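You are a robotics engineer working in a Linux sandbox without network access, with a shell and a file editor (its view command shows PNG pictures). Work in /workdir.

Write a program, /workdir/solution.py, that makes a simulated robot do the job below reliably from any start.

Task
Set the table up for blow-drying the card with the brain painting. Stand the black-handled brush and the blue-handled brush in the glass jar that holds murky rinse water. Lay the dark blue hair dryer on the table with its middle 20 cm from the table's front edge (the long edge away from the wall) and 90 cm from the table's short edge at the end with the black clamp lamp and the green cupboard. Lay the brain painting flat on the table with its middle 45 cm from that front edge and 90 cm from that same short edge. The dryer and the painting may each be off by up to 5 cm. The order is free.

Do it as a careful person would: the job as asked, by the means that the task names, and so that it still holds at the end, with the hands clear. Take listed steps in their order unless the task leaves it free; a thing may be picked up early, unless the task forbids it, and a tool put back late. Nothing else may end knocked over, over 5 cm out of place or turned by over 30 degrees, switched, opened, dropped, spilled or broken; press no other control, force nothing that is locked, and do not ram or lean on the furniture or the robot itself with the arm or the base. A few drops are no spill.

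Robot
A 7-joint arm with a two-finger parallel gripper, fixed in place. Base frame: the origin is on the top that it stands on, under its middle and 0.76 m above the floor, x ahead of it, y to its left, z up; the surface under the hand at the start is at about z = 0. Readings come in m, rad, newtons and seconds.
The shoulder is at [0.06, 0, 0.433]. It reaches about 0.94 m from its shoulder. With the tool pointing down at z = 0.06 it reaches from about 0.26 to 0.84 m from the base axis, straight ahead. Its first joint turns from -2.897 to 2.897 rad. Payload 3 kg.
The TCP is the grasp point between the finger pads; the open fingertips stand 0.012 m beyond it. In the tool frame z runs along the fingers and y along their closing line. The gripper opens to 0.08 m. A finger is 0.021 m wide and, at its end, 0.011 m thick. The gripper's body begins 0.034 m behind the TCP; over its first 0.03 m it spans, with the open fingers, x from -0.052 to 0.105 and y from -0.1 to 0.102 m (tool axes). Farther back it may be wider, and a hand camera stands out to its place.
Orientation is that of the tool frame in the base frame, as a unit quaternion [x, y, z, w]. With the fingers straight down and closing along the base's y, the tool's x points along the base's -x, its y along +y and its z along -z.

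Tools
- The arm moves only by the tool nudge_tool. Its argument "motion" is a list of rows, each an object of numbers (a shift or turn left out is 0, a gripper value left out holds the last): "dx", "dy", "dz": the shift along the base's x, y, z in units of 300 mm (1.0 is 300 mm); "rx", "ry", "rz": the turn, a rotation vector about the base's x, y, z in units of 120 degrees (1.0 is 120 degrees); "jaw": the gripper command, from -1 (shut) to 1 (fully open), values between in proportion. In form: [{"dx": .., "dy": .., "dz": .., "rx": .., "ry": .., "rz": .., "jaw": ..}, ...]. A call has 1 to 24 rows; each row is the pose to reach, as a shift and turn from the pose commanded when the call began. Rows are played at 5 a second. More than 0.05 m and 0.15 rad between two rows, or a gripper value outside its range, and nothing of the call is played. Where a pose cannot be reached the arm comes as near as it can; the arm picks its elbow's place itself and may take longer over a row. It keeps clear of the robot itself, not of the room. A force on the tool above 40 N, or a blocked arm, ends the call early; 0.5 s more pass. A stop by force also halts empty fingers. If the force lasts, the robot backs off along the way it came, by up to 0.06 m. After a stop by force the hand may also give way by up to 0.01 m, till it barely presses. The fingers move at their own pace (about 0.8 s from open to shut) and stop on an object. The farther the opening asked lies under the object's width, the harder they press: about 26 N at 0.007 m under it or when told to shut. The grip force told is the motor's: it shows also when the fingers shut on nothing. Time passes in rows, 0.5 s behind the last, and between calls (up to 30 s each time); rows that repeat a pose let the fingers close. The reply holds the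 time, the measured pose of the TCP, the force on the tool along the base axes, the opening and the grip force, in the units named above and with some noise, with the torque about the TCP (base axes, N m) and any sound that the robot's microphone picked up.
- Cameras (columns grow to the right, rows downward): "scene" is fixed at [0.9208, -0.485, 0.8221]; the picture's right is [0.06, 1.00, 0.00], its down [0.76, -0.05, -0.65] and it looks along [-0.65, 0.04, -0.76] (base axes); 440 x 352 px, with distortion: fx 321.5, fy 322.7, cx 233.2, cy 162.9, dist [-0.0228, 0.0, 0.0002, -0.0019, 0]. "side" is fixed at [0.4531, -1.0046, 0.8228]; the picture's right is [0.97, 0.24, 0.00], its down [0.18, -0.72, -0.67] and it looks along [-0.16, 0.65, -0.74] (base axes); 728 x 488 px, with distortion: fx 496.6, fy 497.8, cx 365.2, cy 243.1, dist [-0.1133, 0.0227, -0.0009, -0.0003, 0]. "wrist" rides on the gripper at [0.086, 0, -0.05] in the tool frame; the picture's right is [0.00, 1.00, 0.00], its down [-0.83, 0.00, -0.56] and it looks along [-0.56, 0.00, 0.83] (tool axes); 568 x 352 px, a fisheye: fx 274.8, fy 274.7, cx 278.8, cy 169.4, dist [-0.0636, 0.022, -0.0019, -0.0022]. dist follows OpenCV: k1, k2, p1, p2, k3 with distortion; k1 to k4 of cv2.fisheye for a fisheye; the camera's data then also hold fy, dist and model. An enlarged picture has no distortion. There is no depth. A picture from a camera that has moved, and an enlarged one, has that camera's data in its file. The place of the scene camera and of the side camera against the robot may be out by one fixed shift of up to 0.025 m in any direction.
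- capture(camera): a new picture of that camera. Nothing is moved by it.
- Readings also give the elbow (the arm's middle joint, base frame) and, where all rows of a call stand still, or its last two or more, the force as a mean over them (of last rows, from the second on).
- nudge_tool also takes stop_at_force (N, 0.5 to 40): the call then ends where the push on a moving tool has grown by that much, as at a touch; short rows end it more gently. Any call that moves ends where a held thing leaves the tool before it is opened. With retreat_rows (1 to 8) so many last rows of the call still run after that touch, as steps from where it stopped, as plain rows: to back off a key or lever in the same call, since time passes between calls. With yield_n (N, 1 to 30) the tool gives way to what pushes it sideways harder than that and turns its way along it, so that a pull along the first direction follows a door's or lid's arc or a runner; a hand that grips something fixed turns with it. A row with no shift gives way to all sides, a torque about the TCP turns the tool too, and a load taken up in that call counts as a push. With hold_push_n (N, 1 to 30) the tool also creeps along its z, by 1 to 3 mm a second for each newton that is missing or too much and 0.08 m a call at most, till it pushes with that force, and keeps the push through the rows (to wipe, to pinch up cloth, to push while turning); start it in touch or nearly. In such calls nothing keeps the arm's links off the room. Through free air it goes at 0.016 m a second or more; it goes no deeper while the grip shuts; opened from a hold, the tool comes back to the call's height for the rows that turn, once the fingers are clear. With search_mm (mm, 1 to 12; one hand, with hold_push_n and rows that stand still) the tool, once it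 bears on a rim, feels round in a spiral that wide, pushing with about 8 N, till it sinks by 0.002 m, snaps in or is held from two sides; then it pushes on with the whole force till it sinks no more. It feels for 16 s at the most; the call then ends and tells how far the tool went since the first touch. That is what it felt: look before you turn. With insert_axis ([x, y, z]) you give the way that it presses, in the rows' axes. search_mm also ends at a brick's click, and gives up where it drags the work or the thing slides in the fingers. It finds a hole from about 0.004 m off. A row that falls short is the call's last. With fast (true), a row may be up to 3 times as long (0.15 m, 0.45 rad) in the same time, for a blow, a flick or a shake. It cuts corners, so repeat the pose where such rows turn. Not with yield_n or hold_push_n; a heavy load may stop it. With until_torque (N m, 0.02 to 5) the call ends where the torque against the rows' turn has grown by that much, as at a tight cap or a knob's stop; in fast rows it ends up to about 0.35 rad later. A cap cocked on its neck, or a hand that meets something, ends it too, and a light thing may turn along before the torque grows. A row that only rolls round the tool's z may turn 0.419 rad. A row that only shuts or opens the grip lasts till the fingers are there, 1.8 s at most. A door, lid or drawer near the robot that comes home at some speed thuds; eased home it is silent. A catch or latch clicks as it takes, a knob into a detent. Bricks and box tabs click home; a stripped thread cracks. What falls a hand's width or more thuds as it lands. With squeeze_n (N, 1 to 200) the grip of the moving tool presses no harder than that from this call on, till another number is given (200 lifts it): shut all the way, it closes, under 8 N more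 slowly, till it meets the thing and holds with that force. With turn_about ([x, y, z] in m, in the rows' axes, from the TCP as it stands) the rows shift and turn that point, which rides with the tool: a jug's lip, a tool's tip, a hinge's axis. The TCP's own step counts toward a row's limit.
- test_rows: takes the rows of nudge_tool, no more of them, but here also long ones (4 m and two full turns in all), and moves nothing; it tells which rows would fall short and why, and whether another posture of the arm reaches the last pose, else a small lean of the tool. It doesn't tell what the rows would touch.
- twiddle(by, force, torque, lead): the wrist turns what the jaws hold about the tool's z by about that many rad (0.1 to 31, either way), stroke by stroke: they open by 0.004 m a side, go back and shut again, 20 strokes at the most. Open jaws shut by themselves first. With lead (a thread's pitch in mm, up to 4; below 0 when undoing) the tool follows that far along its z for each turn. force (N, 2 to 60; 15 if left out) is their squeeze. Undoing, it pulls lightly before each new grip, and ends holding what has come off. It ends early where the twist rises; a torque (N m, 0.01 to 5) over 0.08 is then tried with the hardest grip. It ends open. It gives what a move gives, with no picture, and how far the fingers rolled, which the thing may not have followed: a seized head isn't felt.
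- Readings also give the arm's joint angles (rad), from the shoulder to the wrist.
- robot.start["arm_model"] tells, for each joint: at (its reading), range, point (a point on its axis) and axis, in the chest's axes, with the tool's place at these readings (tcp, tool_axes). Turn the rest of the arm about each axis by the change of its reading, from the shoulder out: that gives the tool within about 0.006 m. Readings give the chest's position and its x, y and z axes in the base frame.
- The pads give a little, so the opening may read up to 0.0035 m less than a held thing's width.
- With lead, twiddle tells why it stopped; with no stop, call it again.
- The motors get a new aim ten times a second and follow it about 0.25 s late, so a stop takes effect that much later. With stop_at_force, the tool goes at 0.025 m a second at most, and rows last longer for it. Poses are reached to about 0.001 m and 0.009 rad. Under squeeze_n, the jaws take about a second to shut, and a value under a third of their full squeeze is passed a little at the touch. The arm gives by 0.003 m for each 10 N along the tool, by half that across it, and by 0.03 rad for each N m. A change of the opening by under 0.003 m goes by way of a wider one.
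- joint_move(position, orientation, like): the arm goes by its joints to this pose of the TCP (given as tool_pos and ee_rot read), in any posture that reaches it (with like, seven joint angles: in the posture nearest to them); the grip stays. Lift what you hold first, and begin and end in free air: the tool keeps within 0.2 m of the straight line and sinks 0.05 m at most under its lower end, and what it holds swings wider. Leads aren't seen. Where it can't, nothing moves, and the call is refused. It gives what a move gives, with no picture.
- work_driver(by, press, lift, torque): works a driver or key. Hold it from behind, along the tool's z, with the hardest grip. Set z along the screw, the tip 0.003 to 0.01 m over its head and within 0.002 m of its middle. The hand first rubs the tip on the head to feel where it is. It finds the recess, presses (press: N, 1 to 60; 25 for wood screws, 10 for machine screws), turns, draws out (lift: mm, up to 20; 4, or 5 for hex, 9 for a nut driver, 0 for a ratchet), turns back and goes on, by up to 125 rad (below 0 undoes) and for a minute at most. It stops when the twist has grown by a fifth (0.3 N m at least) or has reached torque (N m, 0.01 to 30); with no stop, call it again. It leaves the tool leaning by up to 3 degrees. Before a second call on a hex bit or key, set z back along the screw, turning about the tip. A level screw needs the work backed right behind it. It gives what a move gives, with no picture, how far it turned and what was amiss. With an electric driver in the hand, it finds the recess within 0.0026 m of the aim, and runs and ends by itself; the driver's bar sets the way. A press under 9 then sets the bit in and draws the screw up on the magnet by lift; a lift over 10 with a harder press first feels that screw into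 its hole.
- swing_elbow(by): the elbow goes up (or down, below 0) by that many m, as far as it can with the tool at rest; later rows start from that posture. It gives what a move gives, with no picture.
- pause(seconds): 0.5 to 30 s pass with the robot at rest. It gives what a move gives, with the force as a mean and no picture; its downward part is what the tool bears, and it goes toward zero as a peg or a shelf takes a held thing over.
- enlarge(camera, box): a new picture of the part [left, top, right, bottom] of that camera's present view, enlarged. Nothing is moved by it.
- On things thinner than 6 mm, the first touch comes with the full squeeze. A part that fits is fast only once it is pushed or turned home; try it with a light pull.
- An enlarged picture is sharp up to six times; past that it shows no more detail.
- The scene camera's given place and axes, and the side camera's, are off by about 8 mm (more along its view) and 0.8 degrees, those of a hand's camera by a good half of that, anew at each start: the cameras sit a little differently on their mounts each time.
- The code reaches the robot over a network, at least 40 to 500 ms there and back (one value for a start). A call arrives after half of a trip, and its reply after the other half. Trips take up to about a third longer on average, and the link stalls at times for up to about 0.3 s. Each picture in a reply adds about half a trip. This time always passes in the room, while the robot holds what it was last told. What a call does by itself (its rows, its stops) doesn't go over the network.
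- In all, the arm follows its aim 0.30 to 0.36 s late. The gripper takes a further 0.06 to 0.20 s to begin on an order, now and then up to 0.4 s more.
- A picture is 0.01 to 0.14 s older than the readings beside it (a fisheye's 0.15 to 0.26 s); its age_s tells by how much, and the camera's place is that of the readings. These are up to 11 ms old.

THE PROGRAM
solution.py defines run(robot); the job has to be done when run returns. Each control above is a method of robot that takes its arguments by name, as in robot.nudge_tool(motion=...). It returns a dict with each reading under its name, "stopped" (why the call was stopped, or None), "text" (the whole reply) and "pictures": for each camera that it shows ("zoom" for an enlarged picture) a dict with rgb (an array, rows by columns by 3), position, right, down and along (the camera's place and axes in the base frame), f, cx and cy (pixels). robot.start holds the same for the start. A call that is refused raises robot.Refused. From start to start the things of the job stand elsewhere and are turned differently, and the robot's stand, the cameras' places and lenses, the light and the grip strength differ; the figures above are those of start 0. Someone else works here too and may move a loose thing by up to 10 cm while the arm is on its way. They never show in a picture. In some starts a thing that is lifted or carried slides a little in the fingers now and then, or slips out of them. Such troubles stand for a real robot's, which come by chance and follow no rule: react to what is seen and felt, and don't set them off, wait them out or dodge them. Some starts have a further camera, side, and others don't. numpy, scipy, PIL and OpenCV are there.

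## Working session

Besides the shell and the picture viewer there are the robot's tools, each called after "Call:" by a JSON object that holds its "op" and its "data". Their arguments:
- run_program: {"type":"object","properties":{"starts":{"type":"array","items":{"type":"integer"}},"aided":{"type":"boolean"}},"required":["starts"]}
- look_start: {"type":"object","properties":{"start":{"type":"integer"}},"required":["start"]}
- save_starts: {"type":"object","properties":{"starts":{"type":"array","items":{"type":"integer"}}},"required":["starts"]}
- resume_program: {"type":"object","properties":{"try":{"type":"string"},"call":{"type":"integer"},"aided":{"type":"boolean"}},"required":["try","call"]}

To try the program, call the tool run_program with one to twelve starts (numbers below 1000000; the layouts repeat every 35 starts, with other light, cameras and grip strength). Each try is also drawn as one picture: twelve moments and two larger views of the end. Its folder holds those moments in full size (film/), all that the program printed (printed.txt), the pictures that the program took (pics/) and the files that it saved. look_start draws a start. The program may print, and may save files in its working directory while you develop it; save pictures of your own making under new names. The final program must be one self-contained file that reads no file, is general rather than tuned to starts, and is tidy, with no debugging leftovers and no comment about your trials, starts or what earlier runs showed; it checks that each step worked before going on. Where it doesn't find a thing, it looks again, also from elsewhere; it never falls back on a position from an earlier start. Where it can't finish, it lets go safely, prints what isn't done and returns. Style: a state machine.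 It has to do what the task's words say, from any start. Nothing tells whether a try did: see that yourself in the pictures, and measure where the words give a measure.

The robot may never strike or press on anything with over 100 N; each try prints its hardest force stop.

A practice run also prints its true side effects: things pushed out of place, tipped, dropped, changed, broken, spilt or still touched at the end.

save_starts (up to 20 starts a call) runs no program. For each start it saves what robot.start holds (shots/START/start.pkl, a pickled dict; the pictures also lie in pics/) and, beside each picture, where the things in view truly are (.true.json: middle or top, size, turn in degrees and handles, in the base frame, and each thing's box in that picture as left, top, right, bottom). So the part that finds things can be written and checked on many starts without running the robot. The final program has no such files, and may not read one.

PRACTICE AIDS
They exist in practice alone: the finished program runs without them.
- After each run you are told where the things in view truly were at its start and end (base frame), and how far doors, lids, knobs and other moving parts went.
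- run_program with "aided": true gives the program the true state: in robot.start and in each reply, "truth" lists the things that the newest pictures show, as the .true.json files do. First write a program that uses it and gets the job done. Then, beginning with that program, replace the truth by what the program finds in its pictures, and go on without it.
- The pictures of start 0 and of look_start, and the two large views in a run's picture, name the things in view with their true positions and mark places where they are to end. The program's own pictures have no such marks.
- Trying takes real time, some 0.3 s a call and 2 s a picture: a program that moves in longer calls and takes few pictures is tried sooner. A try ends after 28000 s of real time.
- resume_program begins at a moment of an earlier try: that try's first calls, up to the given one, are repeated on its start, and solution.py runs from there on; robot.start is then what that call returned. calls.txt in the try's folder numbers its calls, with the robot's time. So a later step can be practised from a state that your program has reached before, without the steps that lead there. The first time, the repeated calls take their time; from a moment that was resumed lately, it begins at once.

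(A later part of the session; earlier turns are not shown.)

View /workdir/tmp/a.png

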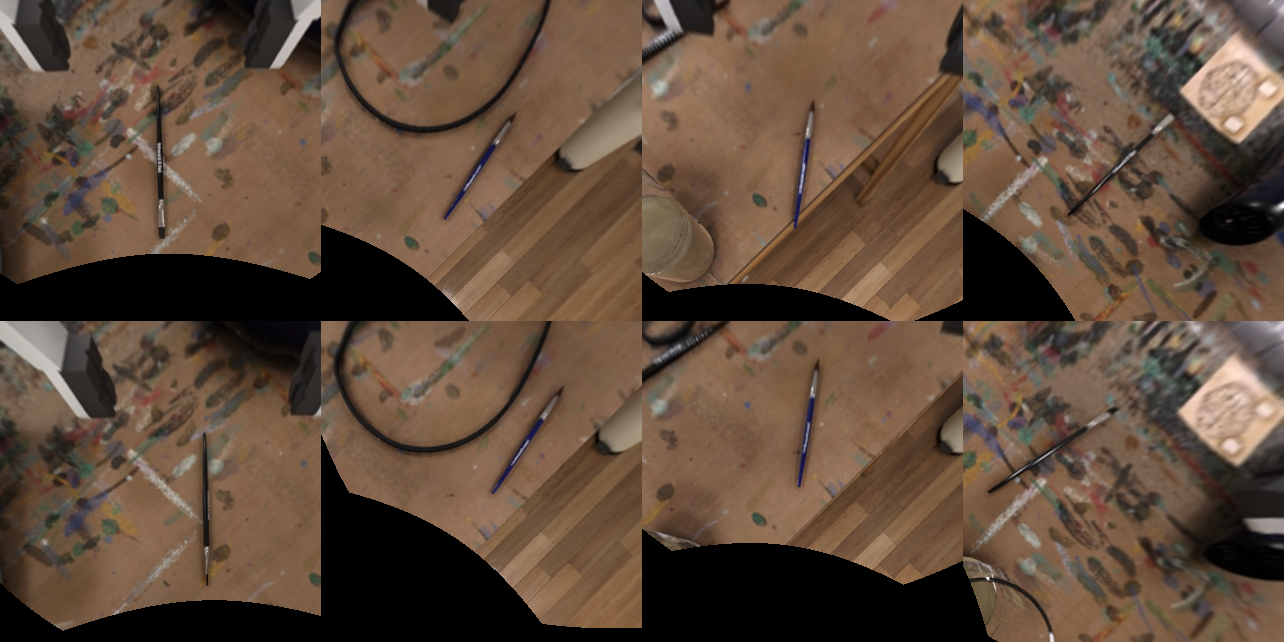

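Call:
{"op": "run_program", "data": {"starts": [457,458,459,460,461,462,463,464,465,466,467,468]}}

```text
start 457: the program ran to its end; ended at 498 s after 301 calls; force stops 0; side effects: none; picture: runs/067_start457/film.png
truly, at the start (base frame, m): flat brush middle [0.41, 0.226, 0.004], turned 45.0 degrees; rinse water jar middle [0.285, -0.196, 0.053], turned 21.0 degrees; round brush middle [0.709, 0.219, 0.004], turned -135.0 degrees; hair dryer middle [0.281, 0.302, 0.046], turned 48.0 degrees; work table front strip top [0.513, 0.124, 0.0], turned 45.0 degrees; brain painting middle [0.179, 0.412, 0.001]; paint-stained table middle top [0.226, 0.297, 0.0], turned 45.0 degrees; dryer filter lid middle [0.303, 0.433, 0.047], turned to -0.0 degrees (shut 0.0, open 110.0); white lamp head middle [0.17, 0.704, 0.442], turned to -0.0 degrees (shut -25.0, open 40.0); dryer speed switch middle [0.327, 0.334, 0.045], slid to -0.0 (shut 0.0, open 0.016); dryer heat switch middle [0.345, 0.324, 0.041], slid to 0.016 (shut 0.0, open 0.016); cool shot button middle [0.293, 0.334, 0.031], slid to -0.0 (shut 0.0, open 0.004)
truly, at the end (base frame, m): flat brush middle [0.281, -0.179, 0.087], turned -49.0 degrees; rinse water jar middle [0.285, -0.196, 0.053], turned 21.0 degrees; round brush middle [0.273, -0.182, 0.082], turned -54.0 degrees; hair dryer middle [0.534, 0.247, 0.046], turned 112.0 degrees; work table front strip top [0.513, 0.124, 0.0], turned 45.0 degrees; brain painting middle [0.352, 0.419, 0.001]; paint-stained table middle top [0.226, 0.297, 0.0], turned 45.0 degrees
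truly, parts that move: dryer filter lid turns from 0 (shut) to 110 (open) degrees: -0 at the start, -0 to -0 on the way, -0 at the end; white lamp head turns from -25 (shut) to 40 (open) degrees: -0 at the start, -0 to -0 on the way, -0 at the end; dryer speed switch slides from 0 (shut) to 16 (open) mm: -0 at the start, -0 to -0 on the way, -0 at the end; dryer heat switch slides from 0 (shut) to 16 (open) mm: 16 at the start, 16 to 16 on the way, 16 at the end; cool shot button slides from 0 (shut) to 4 (open) mm: -0 at the start, -0 to -0 on the way, -0 at the end; black lamp head turns from -25 (shut) to 40 (open) degrees: -0 at the start, -0 to -0 on the way, -0 at the end
Done.

start 458: the program ran to its end; ended at 1648 s after 1031 calls; force stops 0; side effects: none; picture: runs/067_start458/film.png
truly, at the start (base frame, m): flat brush middle [0.343, -0.337, 0.004], turned 119.0 degrees; rinse water jar middle [0.027, -0.511, 0.053], turned -161.0 degrees; round brush middle [0.248, -0.673, 0.004], turned 106.0 degrees; hair dryer middle [0.553, -0.605, 0.046], turned -130.0 degrees; work table front strip top [0.265, -0.654, 0.0], turned -45.0 degrees; brain painting middle [0.553, -0.32, 0.001]; paint-stained table middle top [0.439, -0.368, 0.0], turned -45.0 degrees; black lamp head middle [0.442, -0.039, 0.422], turned to -0.0 degrees (shut -25.0, open 40.0); dryer heat switch middle [0.49, -0.629, 0.041], slid to 0.016 (shut 0.0, open 0.016)
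truly, at the end (base frame, m): flat brush middle [0.017, -0.522, 0.087], turned 55.0 degrees; rinse water jar middle [0.027, -0.509, 0.053], turned -159.0 degrees; round brush middle [0.021, -0.531, 0.085], turned 42.0 degrees; hair dryer middle [0.368, -0.674, 0.046], turned -12.0 degrees; work table front strip top [0.265, -0.654, 0.0], turned -45.0 degrees; brain painting middle [0.568, -0.494, 0.001]; paint-stained table middle top [0.439, -0.368, 0.0], turned -45.0 degrees
truly, parts that move: black lamp head turns from -25 (shut) to 40 (open) degrees: -0 at the start, -0 to -0 on the way, -0 at the end; dryer heat switch slides from 0 (shut) to 16 (open) mm: 16 at the start, 16 to 16 on the way, 16 at the end; dryer speed switch slides from 0 (shut) to 16 (open) mm: -0 at the start, -0 to -0 on the way, -0 at the end; dryer filter lid turns from 0 (shut) to 110 (open) degrees: -0 at the start, -0 to -0 on the way, -0 at the end; cool shot button slides from 0 (shut) to 4 (open) mm: -0 at the start, -0 to -0 on the way, -0 at the end; white lamp head turns from -25 (shut) to 40 (open) degrees: -0 at the start, -0 to -0 on the way, -0 at the end
GRASP_BRUSH: a motion ended early (stopped in row 8: the held thing left the tool; the commanded pose is now the measured one)
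GRASP_BRUSH: the fingers have not closed on the black-handled brush
FETCH_BRUSH: the hand has stopped short of its aim
FETCH_BRUSH: the hand has stopped short of its aim
FETCH_BRUSH: the hand has stopped short of its aim
FETCH_BRUSH: the hand has stopped short of its aim
FETCH_BRUSH: the hand has stopped short of its aim
FETCH_BRUSH: the hand has stopped short of its aim
FETCH_BRUSH: the hand has stopped short of its aim
FETCH_BRUSH: the hand has stopped short of its aim
Done.

start 459: the program ran to its end; ended at 518 s after 275 calls; force stops 0; side effects: none; picture: runs/067_start459/film.png
truly, at the start (base frame, m): flat brush middle [0.368, -0.552, 0.004], turned -45.0 degrees; rinse water jar middle [0.087, -0.317, 0.053], turned 87.0 degrees; round brush middle [0.223, -0.604, 0.004], turned 0.0 degrees; hair dryer middle [0.57, -0.502, 0.046], turned -176.0 degrees; work table front strip top [0.265, -0.654, 0.0], turned -45.0 degrees; brain painting middle [0.553, -0.32, 0.001]; paint-stained table middle top [0.438, -0.368, 0.0], turned -45.0 degrees
truly, at the end (base frame, m): flat brush middle [0.102, -0.308, 0.087], turned -173.0 degrees; rinse water jar middle [0.087, -0.317, 0.053], turned 87.0 degrees; round brush middle [0.106, -0.315, 0.083], turned -171.0 degrees; hair dryer middle [0.395, -0.676, 0.047], turned 52.0 degrees; work table front strip top [0.265, -0.654, 0.0], turned -45.0 degrees; brain painting middle [0.572, -0.496, 0.001]; paint-stained table middle top [0.438, -0.368, 0.0], turned -45.0 degrees
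truly, parts that move: dryer filter lid turns from 0 (shut) to 110 (open) degrees: -0 at the start, -0 to -0 on the way, -0 at the end; dryer speed switch slides from 0 (shut) to 16 (open) mm: -0 at the start, -0 to -0 on the way, -0 at the end; dryer heat switch slides from 0 (shut) to 16 (open) mm: 16 at the start, 16 to 16 on the way, 16 at the end; cool shot button slides from 0 (shut) to 4 (open) mm: -0 at the start, -0 to -0 on the way, -0 at the end; black lamp head turns from -25 (shut) to 40 (open) degrees: -0 at the start, -0 to -0 on the way, -0 at the end; white lamp head turns from -25 (shut) to 40 (open) degrees: -0 at the start, -0 to -0 on the way, -0 at the end
Done.

start 460: the program ran to its end; ended at 694 s after 380 calls; force stops 0; side effects: none; picture: runs/067_start460/film.png
truly, at the start (base frame, m): flat brush middle [0.308, -0.404, 0.004], turned 180.0 degrees; rinse water jar middle [-0.001, -0.356, 0.053], turned -135.0 degrees; round brush middle [0.446, -0.72, 0.004], turned 95.0 degrees; hair dryer middle [0.578, -0.512, 0.047], turned 176.0 degrees; work table front strip top [0.265, -0.654, 0.0], turned -45.0 degrees; brain painting middle [0.553, -0.32, 0.001]; paint-stained table middle top [0.439, -0.368, 0.0], turned -45.0 degrees; black lamp head middle [0.442, -0.039, 0.422], turned to -0.0 degrees (shut -25.0, open 40.0)
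truly, at the end (base frame, m): flat brush middle [0.014, -0.348, 0.086], turned -162.0 degrees; rinse water jar middle [-0.001, -0.356, 0.053], turned -135.0 degrees; round brush middle [0.019, -0.356, 0.082], turned -150.0 degrees; hair dryer middle [0.397, -0.677, 0.046], turned 52.0 degrees; work table front strip top [0.265, -0.654, 0.0], turned -45.0 degrees; brain painting middle [0.57, -0.494, 0.001]; paint-stained table middle top [0.439, -0.368, 0.0], turned -45.0 degrees
truly, parts that move: black lamp head turns from -25 (shut) to 40 (open) degrees: -0 at the start, -0 to -0 on the way, -0 at the end; dryer filter lid turns from 0 (shut) to 110 (open) degrees: -0 at the start, -0 to -0 on the way, -0 at the end; cool shot button slides from 0 (shut) to 4 (open) mm: -0 at the start, -0 to -0 on the way, -0 at the end; dryer speed switch slides from 0 (shut) to 16 (open) mm: -0 at the start, -0 to -0 on the way, -0 at the end; dryer heat switch slides from 0 (shut) to 16 (open) mm: 16 at the start, 16 to 16 on the way, 16 at the end; white lamp head turns from -25 (shut) to 40 (open) degrees: -0 at the start, -0 to -0 on the way, -0 at the end
Done.

start 461: the program ran to its end; ended at 641 s after 332 calls; force stops 0; side effects: none; picture: runs/067_start461/film.png
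truly, at the start (base frame, m): flat brush middle [0.368, -0.551, 0.004], turned -45.0 degrees; rinse water jar middle [0.158, -0.564, 0.053], turned -156.0 degrees; round brush middle [0.263, -0.725, 0.004], turned -140.0 degrees; hair dryer middle [0.589, -0.516, 0.046], turned 47.0 degrees; work table front strip top [0.265, -0.654, 0.0], turned -45.0 degrees; brain painting middle [0.553, -0.32, 0.001]; paint-stained table middle top [0.439, -0.368, 0.0], turned -45.0 degrees
truly, at the end (base frame, m): flat brush middle [0.175, -0.558, 0.087], turned 173.0 degrees; rinse water jar middle [0.158, -0.564, 0.053], turned -156.0 degrees; round brush middle [0.167, -0.565, 0.076], turned 177.0 degrees; hair dryer middle [0.393, -0.679, 0.046], turned 9.0 degrees; work table front strip top [0.265, -0.654, 0.0], turned -45.0 degrees; brain painting middle [0.569, -0.485, 0.001]; paint-stained table middle top [0.439, -0.368, 0.0], turned -45.0 degrees; cool shot button middle [0.422, -0.662, 0.031], slid to -0.0 (shut 0.0, open 0.004); dryer speed switch middle [0.449, -0.684, 0.045], slid to -0.0 (shut 0.0, open 0.016); dryer heat switch middle [0.456, -0.703, 0.041], slid to 0.016 (shut 0.0, open 0.016); dryer filter lid middle [0.493, -0.592, 0.047], turned to -0.0 degrees (shut 0.0, open 110.0)
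truly, parts that move: cool shot button slides from 0 (shut) to 4 (open) mm: -0 at the start, -0 to -0 on the way, -0 at the end; dryer filter lid turns from 0 (shut) to 110 (open) degrees: -0 at the start, -0 to -0 on the way, -0 at the end; dryer speed switch slides from 0 (shut) to 16 (open) mm: -0 at the start, -0 to -0 on the way, -0 at the end; black lamp head turns from -25 (shut) to 40 (open) degrees: -0 at the start, -0 to -0 on the way, -0 at the end; dryer heat switch slides from 0 (shut) to 16 (open) mm: 16 at the start, 16 to 16 on the way, 16 at the end; white lamp head turns from -25 (shut) to 40 (open) degrees: -0 at the start, -0 to -0 on the way, -0 at the end
GRASP_BRUSH: the fingers have not closed on the blue-handled brush
Done.

start 462: the program ran to its end; ended at 389 s after 257 calls; force stops 0; side effects: none; picture: runs/067_start462/film.png
truly, at the start (base frame, m): flat brush middle [0.299, -0.382, 0.004], turned -179.0 degrees; rinse water jar middle [0.011, -0.429, 0.053], turned -6.0 degrees; round brush middle [0.245, -0.624, 0.004], turned 79.0 degrees; hair dryer middle [0.561, -0.725, 0.046], turned 49.0 degrees; work table front strip top [0.265, -0.654, 0.0], turned -45.0 degrees; brain painting middle [0.553, -0.32, 0.001]; paint-stained table middle top [0.439, -0.368, 0.0], turned -45.0 degrees
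truly, at the end (base frame, m): flat brush middle [0.027, -0.421, 0.088], turned -123.0 degrees; rinse water jar middle [0.011, -0.429, 0.053], turned -6.0 degrees; round brush middle [0.022, -0.414, 0.083], turned -128.0 degrees; hair dryer middle [0.399, -0.678, 0.046], turned 53.0 degrees; work table front strip top [0.265, -0.654, 0.0], turned -45.0 degrees; brain painting middle [0.571, -0.489, 0.001]; paint-stained table middle top [0.439, -0.368, 0.0], turned -45.0 degrees
truly, parts that move: dryer filter lid turns from 0 (shut) to 110 (open) degrees: -0 at the start, -0 to -0 on the way, -0 at the end; cool shot button slides from 0 (shut) to 4 (open) mm: -0 at the start, -0 to -0 on the way, -0 at the end; dryer speed switch slides from 0 (shut) to 16 (open) mm: -0 at the start, -0 to -0 on the way, -0 at the end; dryer heat switch slides from 0 (shut) to 16 (open) mm: 16 at the start, 16 to 16 on the way, 16 at the end; black lamp head turns from -25 (shut) to 40 (open) degrees: -0 at the start, -0 to -0 on the way, -0 at the end
Done.

start 463: the program ran to its end; ended at 493 s after 322 calls; force stops 0; side effects: none; picture: runs/067_start463/film.png
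truly, at the start (base frame, m): flat brush middle [0.396, -0.338, 0.004], turned -1.0 degrees; rinse water jar middle [-0.01, -0.477, 0.053], turned -101.0 degrees; round brush middle [0.371, -0.704, 0.004], turned -32.0 degrees; hair dryer middle [0.493, -0.567, 0.046], turned 34.0 degrees; work table front strip top [0.265, -0.654, 0.0], turned -45.0 degrees; brain painting middle [0.553, -0.32, 0.001]; paint-stained table middle top [0.439, -0.368, 0.0], turned -45.0 degrees; black lamp head middle [0.442, -0.039, 0.422], turned to -0.0 degrees (shut -25.0, open 40.0); white lamp head middle [0.846, -0.311, 0.442], turned to -0.0 degrees (shut -25.0, open 40.0); bottle cap middle [0.675, 0.039, 0.099], turned -30.0 degrees; bottle cap middle [0.728, -0.014, 0.099], turned -30.0 degrees; bottle cap middle [0.781, -0.067, 0.099], turned -44.0 degrees; violet paint pan middle [0.534, -0.144, 0.008], turned -43.0 degrees; sap green paint pan middle [0.552, -0.161, 0.008], turned -43.0 degrees; magenta paint pan middle [0.558, -0.118, 0.008], turned -43.0 degrees; indigo paint pan middle [0.516, -0.128, 0.008], turned -43.0 degrees
truly, at the end (base frame, m): flat brush middle [0.007, -0.484, 0.088], turned 127.0 degrees; rinse water jar middle [-0.01, -0.477, 0.053], turned -101.0 degrees; round brush middle [-0.019, -0.482, 0.075], turned 28.0 degrees; hair dryer middle [0.393, -0.679, 0.046], turned 22.0 degrees; work table front strip top [0.265, -0.654, 0.0], turned -45.0 degrees; brain painting middle [0.57, -0.485, 0.001]; paint-stained table middle top [0.439, -0.368, 0.0], turned -45.0 degrees
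truly, parts that move: black lamp head turns from -25 (shut) to 40 (open) degrees: -0 at the start, -0 to -0 on the way, -0 at the end; white lamp head turns from -25 (shut) to 40 (open) degrees: -0 at the start, -0 to -0 on the way, -0 at the end; dryer filter lid turns from 0 (shut) to 110 (open) degrees: -0 at the start, -0 to -0 on the way, -0 at the end; dryer speed switch slides from 0 (shut) to 16 (open) mm: -0 at the start, -0 to -0 on the way, -0 at the end; dryer heat switch slides from 0 (shut) to 16 (open) mm: 16 at the start, 16 to 16 on the way, 16 at the end; cool shot button slides from 0 (shut) to 4 (open) mm: -0 at the start, -0 to -0 on the way, -0 at the end
Done.

start 464: the program ran to its end; ended at 413 s after 261 calls; force stops 0; side effects: none; picture: runs/067_start464/film.png
truly, at the start (base frame, m): flat brush middle [0.259, -0.392, 0.004], turned 110.0 degrees; rinse water jar middle [0.098, -0.53, 0.053], turned -71.0 degrees; round brush middle [0.269, -0.573, 0.004], turned -48.0 degrees; hair dryer middle [0.588, -0.481, 0.051], turned 100.0 degrees; work table front strip top [0.265, -0.654, 0.0], turned -45.0 degrees; brain painting middle [0.552, -0.318, 0.001]; paint-stained table middle top [0.438, -0.368, 0.0], turned -45.0 degrees; white lamp head middle [0.846, -0.311, 0.442], turned to -0.0 degrees (shut -25.0, open 40.0); black lamp head middle [0.442, -0.039, 0.422], turned to -0.0 degrees (shut -25.0, open 40.0); bottle cap middle [0.781, -0.067, 0.099], turned -44.0 degrees; bottle cap middle [0.728, -0.014, 0.099], turned -30.0 degrees; turquoise paint pan middle [0.648, -0.202, 0.008], turned -43.0 degrees; lime green paint pan middle [0.666, -0.218, 0.008], turned -43.0 degrees; viridian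 paint pan middle [0.624, -0.228, 0.008], turned -43.0 degrees; grey paint pan middle [0.612, -0.169, 0.008], turned -43.0 degrees; olive green paint pan middle [0.642, -0.245, 0.008], turned -43.0 degrees
truly, at the end (base frame, m): flat brush middle [0.106, -0.553, 0.095], turned 87.0 degrees; rinse water jar middle [0.098, -0.53, 0.053], turned -71.0 degrees; round brush middle [0.077, -0.534, 0.084], turned 13.0 degrees; hair dryer middle [0.396, -0.674, 0.051], turned 54.0 degrees; work table front strip top [0.265, -0.654, 0.0], turned -45.0 degrees; brain painting middle [0.567, -0.495, 0.001]; paint-stained table middle top [0.438, -0.368, 0.0], turned -45.0 degrees; dryer filter lid middle [0.405, -0.541, 0.05], turned to -0.0 degrees (shut 0.0, open 110.0); cool shot button middle [0.406, -0.641, 0.035], slid to -0.0 (shut 0.0, open 0.004); dryer speed switch middle [0.439, -0.638, 0.051], slid to -0.0 (shut 0.0, open 0.016); dryer heat switch middle [0.458, -0.646, 0.049], slid to 0.016 (shut 0.0, open 0.016)
truly, parts that move: white lamp head turns from -25 (shut) to 40 (open) degrees: -0 at the start, -0 to -0 on the way, -0 at the end; black lamp head turns from -25 (shut) to 40 (open) degrees: -0 at the start, -0 to -0 on the way, -0 at the end; dryer heat switch slides from 0 (shut) to 16 (open) mm: 16 at the start, 16 to 16 on the way, 16 at the end; dryer speed switch slides from 0 (shut) to 16 (open) mm: -0 at the start, -0 to -0 on the way, -0 at the end; dryer filter lid turns from 0 (shut) to 110 (open) degrees: -0 at the start, -0 to -0 on the way, -0 at the end; cool shot button slides from 0 (shut) to 4 (open) mm: -0 at the start, -0 to -0 on the way, -0 at the end
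Done.

start 465: the program ran to its end; ended at 559 s after 263 calls; force stops 0; side effects: none; picture: runs/067_start465/film.png
truly, at the start (base frame, m): flat brush middle [0.277, -0.344, 0.004], turned 75.0 degrees; rinse water jar middle [0.079, -0.346, 0.053], turned 103.0 degrees; round brush middle [0.168, -0.597, 0.004], turned -127.0 degrees; hair dryer middle [0.563, -0.457, 0.046], turned -131.0 degrees; work table front strip top [0.265, -0.654, 0.0], turned -45.0 degrees; brain painting middle [0.553, -0.32, 0.001]; paint-stained table middle top [0.439, -0.368, 0.0], turned -45.0 degrees; black lamp head middle [0.442, -0.039, 0.422], turned to -0.0 degrees (shut -25.0, open 40.0); white lamp head middle [0.846, -0.311, 0.442], turned to -0.0 degrees (shut -25.0, open 40.0); sap green paint pan middle [0.552, -0.161, 0.008], turned -43.0 degrees; burnt sienna paint pan middle [0.57, -0.178, 0.008], turned -43.0 degrees; violet paint pan middle [0.534, -0.144, 0.008], turned -43.0 degrees; lamp black paint pan middle [0.588, -0.195, 0.008], turned -43.0 degrees; speckled paint box middle [0.561, -0.165, 0.009], turned -43.0 degrees; indigo paint pan middle [0.516, -0.128, 0.008], turned -43.0 degrees; crimson paint pan middle [0.576, -0.135, 0.008], turned -43.0 degrees
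truly, at the end (base frame, m): flat brush middle [0.097, -0.345, 0.087], turned -147.0 degrees; rinse water jar middle [0.079, -0.346, 0.053], turned 103.0 degrees; round brush middle [0.096, -0.337, 0.082], turned -151.0 degrees; hair dryer middle [0.394, -0.68, 0.046], turned 20.0 degrees; work table front strip top [0.265, -0.654, 0.0], turned -45.0 degrees; brain painting middle [0.566, -0.497, 0.001]; paint-stained table middle top [0.439, -0.368, 0.0], turned -45.0 degrees
truly, parts that move: black lamp head turns from -25 (shut) to 40 (open) degrees: -0 at the start, -0 to -0 on the way, -0 at the end; white lamp head turns from -25 (shut) to 40 (open) degrees: -0 at the start, -0 to -0 on the way, -0 at the end; dryer heat switch slides from 0 (shut) to 16 (open) mm: 16 at the start, 16 to 16 on the way, 16 at the end; dryer speed switch slides from 0 (shut) to 16 (open) mm: -0 at the start, -0 to -0 on the way, -0 at the end; cool shot button slides from 0 (shut) to 4 (open) mm: -0 at the start, -0 to -0 on the way, -0 at the end; dryer filter lid turns from 0 (shut) to 110 (open) degrees: -0 at the start, -0 to -0 on the way, -0 at the end
Done.

start 466: the program ran to its end; ended at 494 s after 315 calls; force stops 0; side effects: none; picture: runs/067_start466/film.png
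truly, at the start (base frame, m): flat brush middle [0.39, -0.564, 0.004], turned -28.0 degrees; rinse water jar middle [0.052, -0.39, 0.053], turned 49.0 degrees; round brush middle [0.128, -0.597, 0.004], turned 52.0 degrees; hair dryer middle [0.533, -0.433, 0.046], turned -124.0 degrees; work table front strip top [0.265, -0.654, 0.0], turned -45.0 degrees; brain painting middle [0.553, -0.32, 0.001]; paint-stained table middle top [0.439, -0.368, 0.0], turned -45.0 degrees
truly, at the end (base frame, m): flat brush middle [0.036, -0.39, 0.087], turned 14.0 degrees; rinse water jar middle [0.052, -0.39, 0.053], turned 49.0 degrees; round brush middle [0.035, -0.397, 0.082], turned 27.0 degrees; hair dryer middle [0.392, -0.678, 0.046], turned 5.0 degrees; work table front strip top [0.265, -0.654, 0.0], turned -45.0 degrees; brain painting middle [0.569, -0.491, 0.001]; paint-stained table middle top [0.439, -0.368, 0.0], turned -45.0 degrees
truly, parts that move: dryer filter lid turns from 0 (shut) to 110 (open) degrees: -0 at the start, -0 to -0 on the way, -0 at the end; black lamp head turns from -25 (shut) to 40 (open) degrees: -0 at the start, -0 to -0 on the way, -0 at the end; dryer speed switch slides from 0 (shut) to 16 (open) mm: -0 at the start, -0 to -0 on the way, -0 at the end; dryer heat switch slides from 0 (shut) to 16 (open) mm: 16 at the start, 16 to 16 on the way, 16 at the end; cool shot button slides from 0 (shut) to 4 (open) mm: -0 at the start, -0 to -0 on the way, -0 at the end; white lamp head turns from -25 (shut) to 40 (open) degrees: -0 at the start, -0 to -0 on the way, -0 at the end
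Done.

start 467: the program ran to its end; ended at 435 s after 255 calls; force stops 0; side effects: none; picture: runs/067_start467/film.png
truly, at the start (base frame, m): flat brush middle [0.368, -0.551, 0.004], turned -45.0 degrees; rinse water jar middle [0.012, -0.351, 0.053], turned 62.0 degrees; round brush middle [0.224, -0.445, 0.004], turned 97.0 degrees; hair dryer middle [0.543, -0.482, 0.046], turned -26.0 degrees; work table front strip top [0.265, -0.654, 0.0], turned -45.0 degrees; brain painting middle [0.553, -0.32, 0.001]; paint-stained table middle top [0.439, -0.368, 0.0], turned -45.0 degrees; black lamp head middle [0.442, -0.039, 0.422], turned to -0.0 degrees (shut -25.0, open 40.0); cool shot button middle [0.577, -0.485, 0.031], slid to -0.0 (shut 0.0, open 0.004); dryer speed switch middle [0.586, -0.518, 0.045], slid to -0.0 (shut 0.0, open 0.016)
truly, at the end (base frame, m): flat brush middle [0.028, -0.343, 0.087], turned -178.0 degrees; rinse water jar middle [0.012, -0.351, 0.053], turned 62.0 degrees; round brush middle [0.022, -0.352, 0.076], turned -174.0 degrees; hair dryer middle [0.391, -0.679, 0.046], turned 7.0 degrees; work table front strip top [0.265, -0.654, 0.0], turned -45.0 degrees; brain painting middle [0.566, -0.499, 0.001]; paint-stained table middle top [0.439, -0.368, 0.0], turned -45.0 degrees
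truly, parts that move: black lamp head turns from -25 (shut) to 40 (open) degrees: -0 at the start, -0 to -0 on the way, -0 at the end; cool shot button slides from 0 (shut) to 4 (open) mm: -0 at the start, -0 to -0 on the way, -0 at the end; dryer speed switch slides from 0 (shut) to 16 (open) mm: -0 at the start, -0 to -0 on the way, -0 at the end; dryer heat switch slides from 0 (shut) to 16 (open) mm: 16 at the start, 16 to 16 on the way, 16 at the end; dryer filter lid turns from 0 (shut) to 110 (open) degrees: -0 at the start, -0 to -0 on the way, -0 at the end
Done.

start 468: the program ran to its end; ended at 506 s after 320 calls; force stops 0; side effects: none; picture: runs/067_start468/film.png
truly, at the start (base frame, m): flat brush middle [0.287, -0.457, 0.004], turned -29.0 degrees; rinse water jar middle [-0.008, -0.388, 0.053], turned -29.0 degrees; round brush middle [0.32, -0.612, 0.004], turned -70.0 degrees; hair dryer middle [0.532, -0.442, 0.071], turned 123.0 degrees; work table front strip top [0.265, -0.654, 0.0], turned -45.0 degrees; brain painting middle [0.557, -0.319, 0.001]; paint-stained table middle top [0.439, -0.368, 0.0], turned -45.0 degrees; dryer filter lid middle [0.415, -0.383, 0.047], turned to -0.0 degrees (shut 0.0, open 110.0)
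truly, at the end (base frame, m): flat brush middle [-0.024, -0.388, 0.087], turned 15.0 degrees; rinse water jar middle [-0.008, -0.388, 0.053], turned -29.0 degrees; round brush middle [-0.025, -0.396, 0.082], turned 17.0 degrees; hair dryer middle [0.391, -0.692, 0.048], turned 33.0 degrees; work table front strip top [0.265, -0.654, 0.0], turned -45.0 degrees; brain painting middle [0.565, -0.497, 0.001]; paint-stained table middle top [0.439, -0.368, 0.0], turned -45.0 degrees
truly, parts that move: dryer filter lid turns from 0 (shut) to 110 (open) degrees: -0 at the start, -0 to -0 on the way, -0 at the end; dryer speed switch slides from 0 (shut) to 16 (open) mm: 0 at the start, 0 to 0 on the way, 0 at the end; cool shot button slides from 0 (shut) to 4 (open) mm: -0 at the start, -0 to -0 on the way, -0 at the end; dryer heat switch slides from 0 (shut) to 16 (open) mm: 16 at the start, 16 to 16 on the way, 16 at the end; black lamp head turns from -25 (shut) to 40 (open) degrees: -0 at the start, -0 to -0 on the way, -0 at the end
LAY_DRYER: a motion ended early (stopped in row 6: the held thing left the tool; the commanded pose is now the measured one)
Done.
```

```bash
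cd /workdir; md5sum solution.py tmp/sol_v14.py; wc -l solution.py; ls; ls -d tries/* 2>/dev/null | tail -5
```

```text
66893b05ba7facb31d90483fb415a84a  solution.py
66893b05ba7facb31d90483fb415a84a  tmp/sol_v14.py
1627 solution.py
dev
dump.py
pics
runs
shots
solution.py
start0
tmp
```

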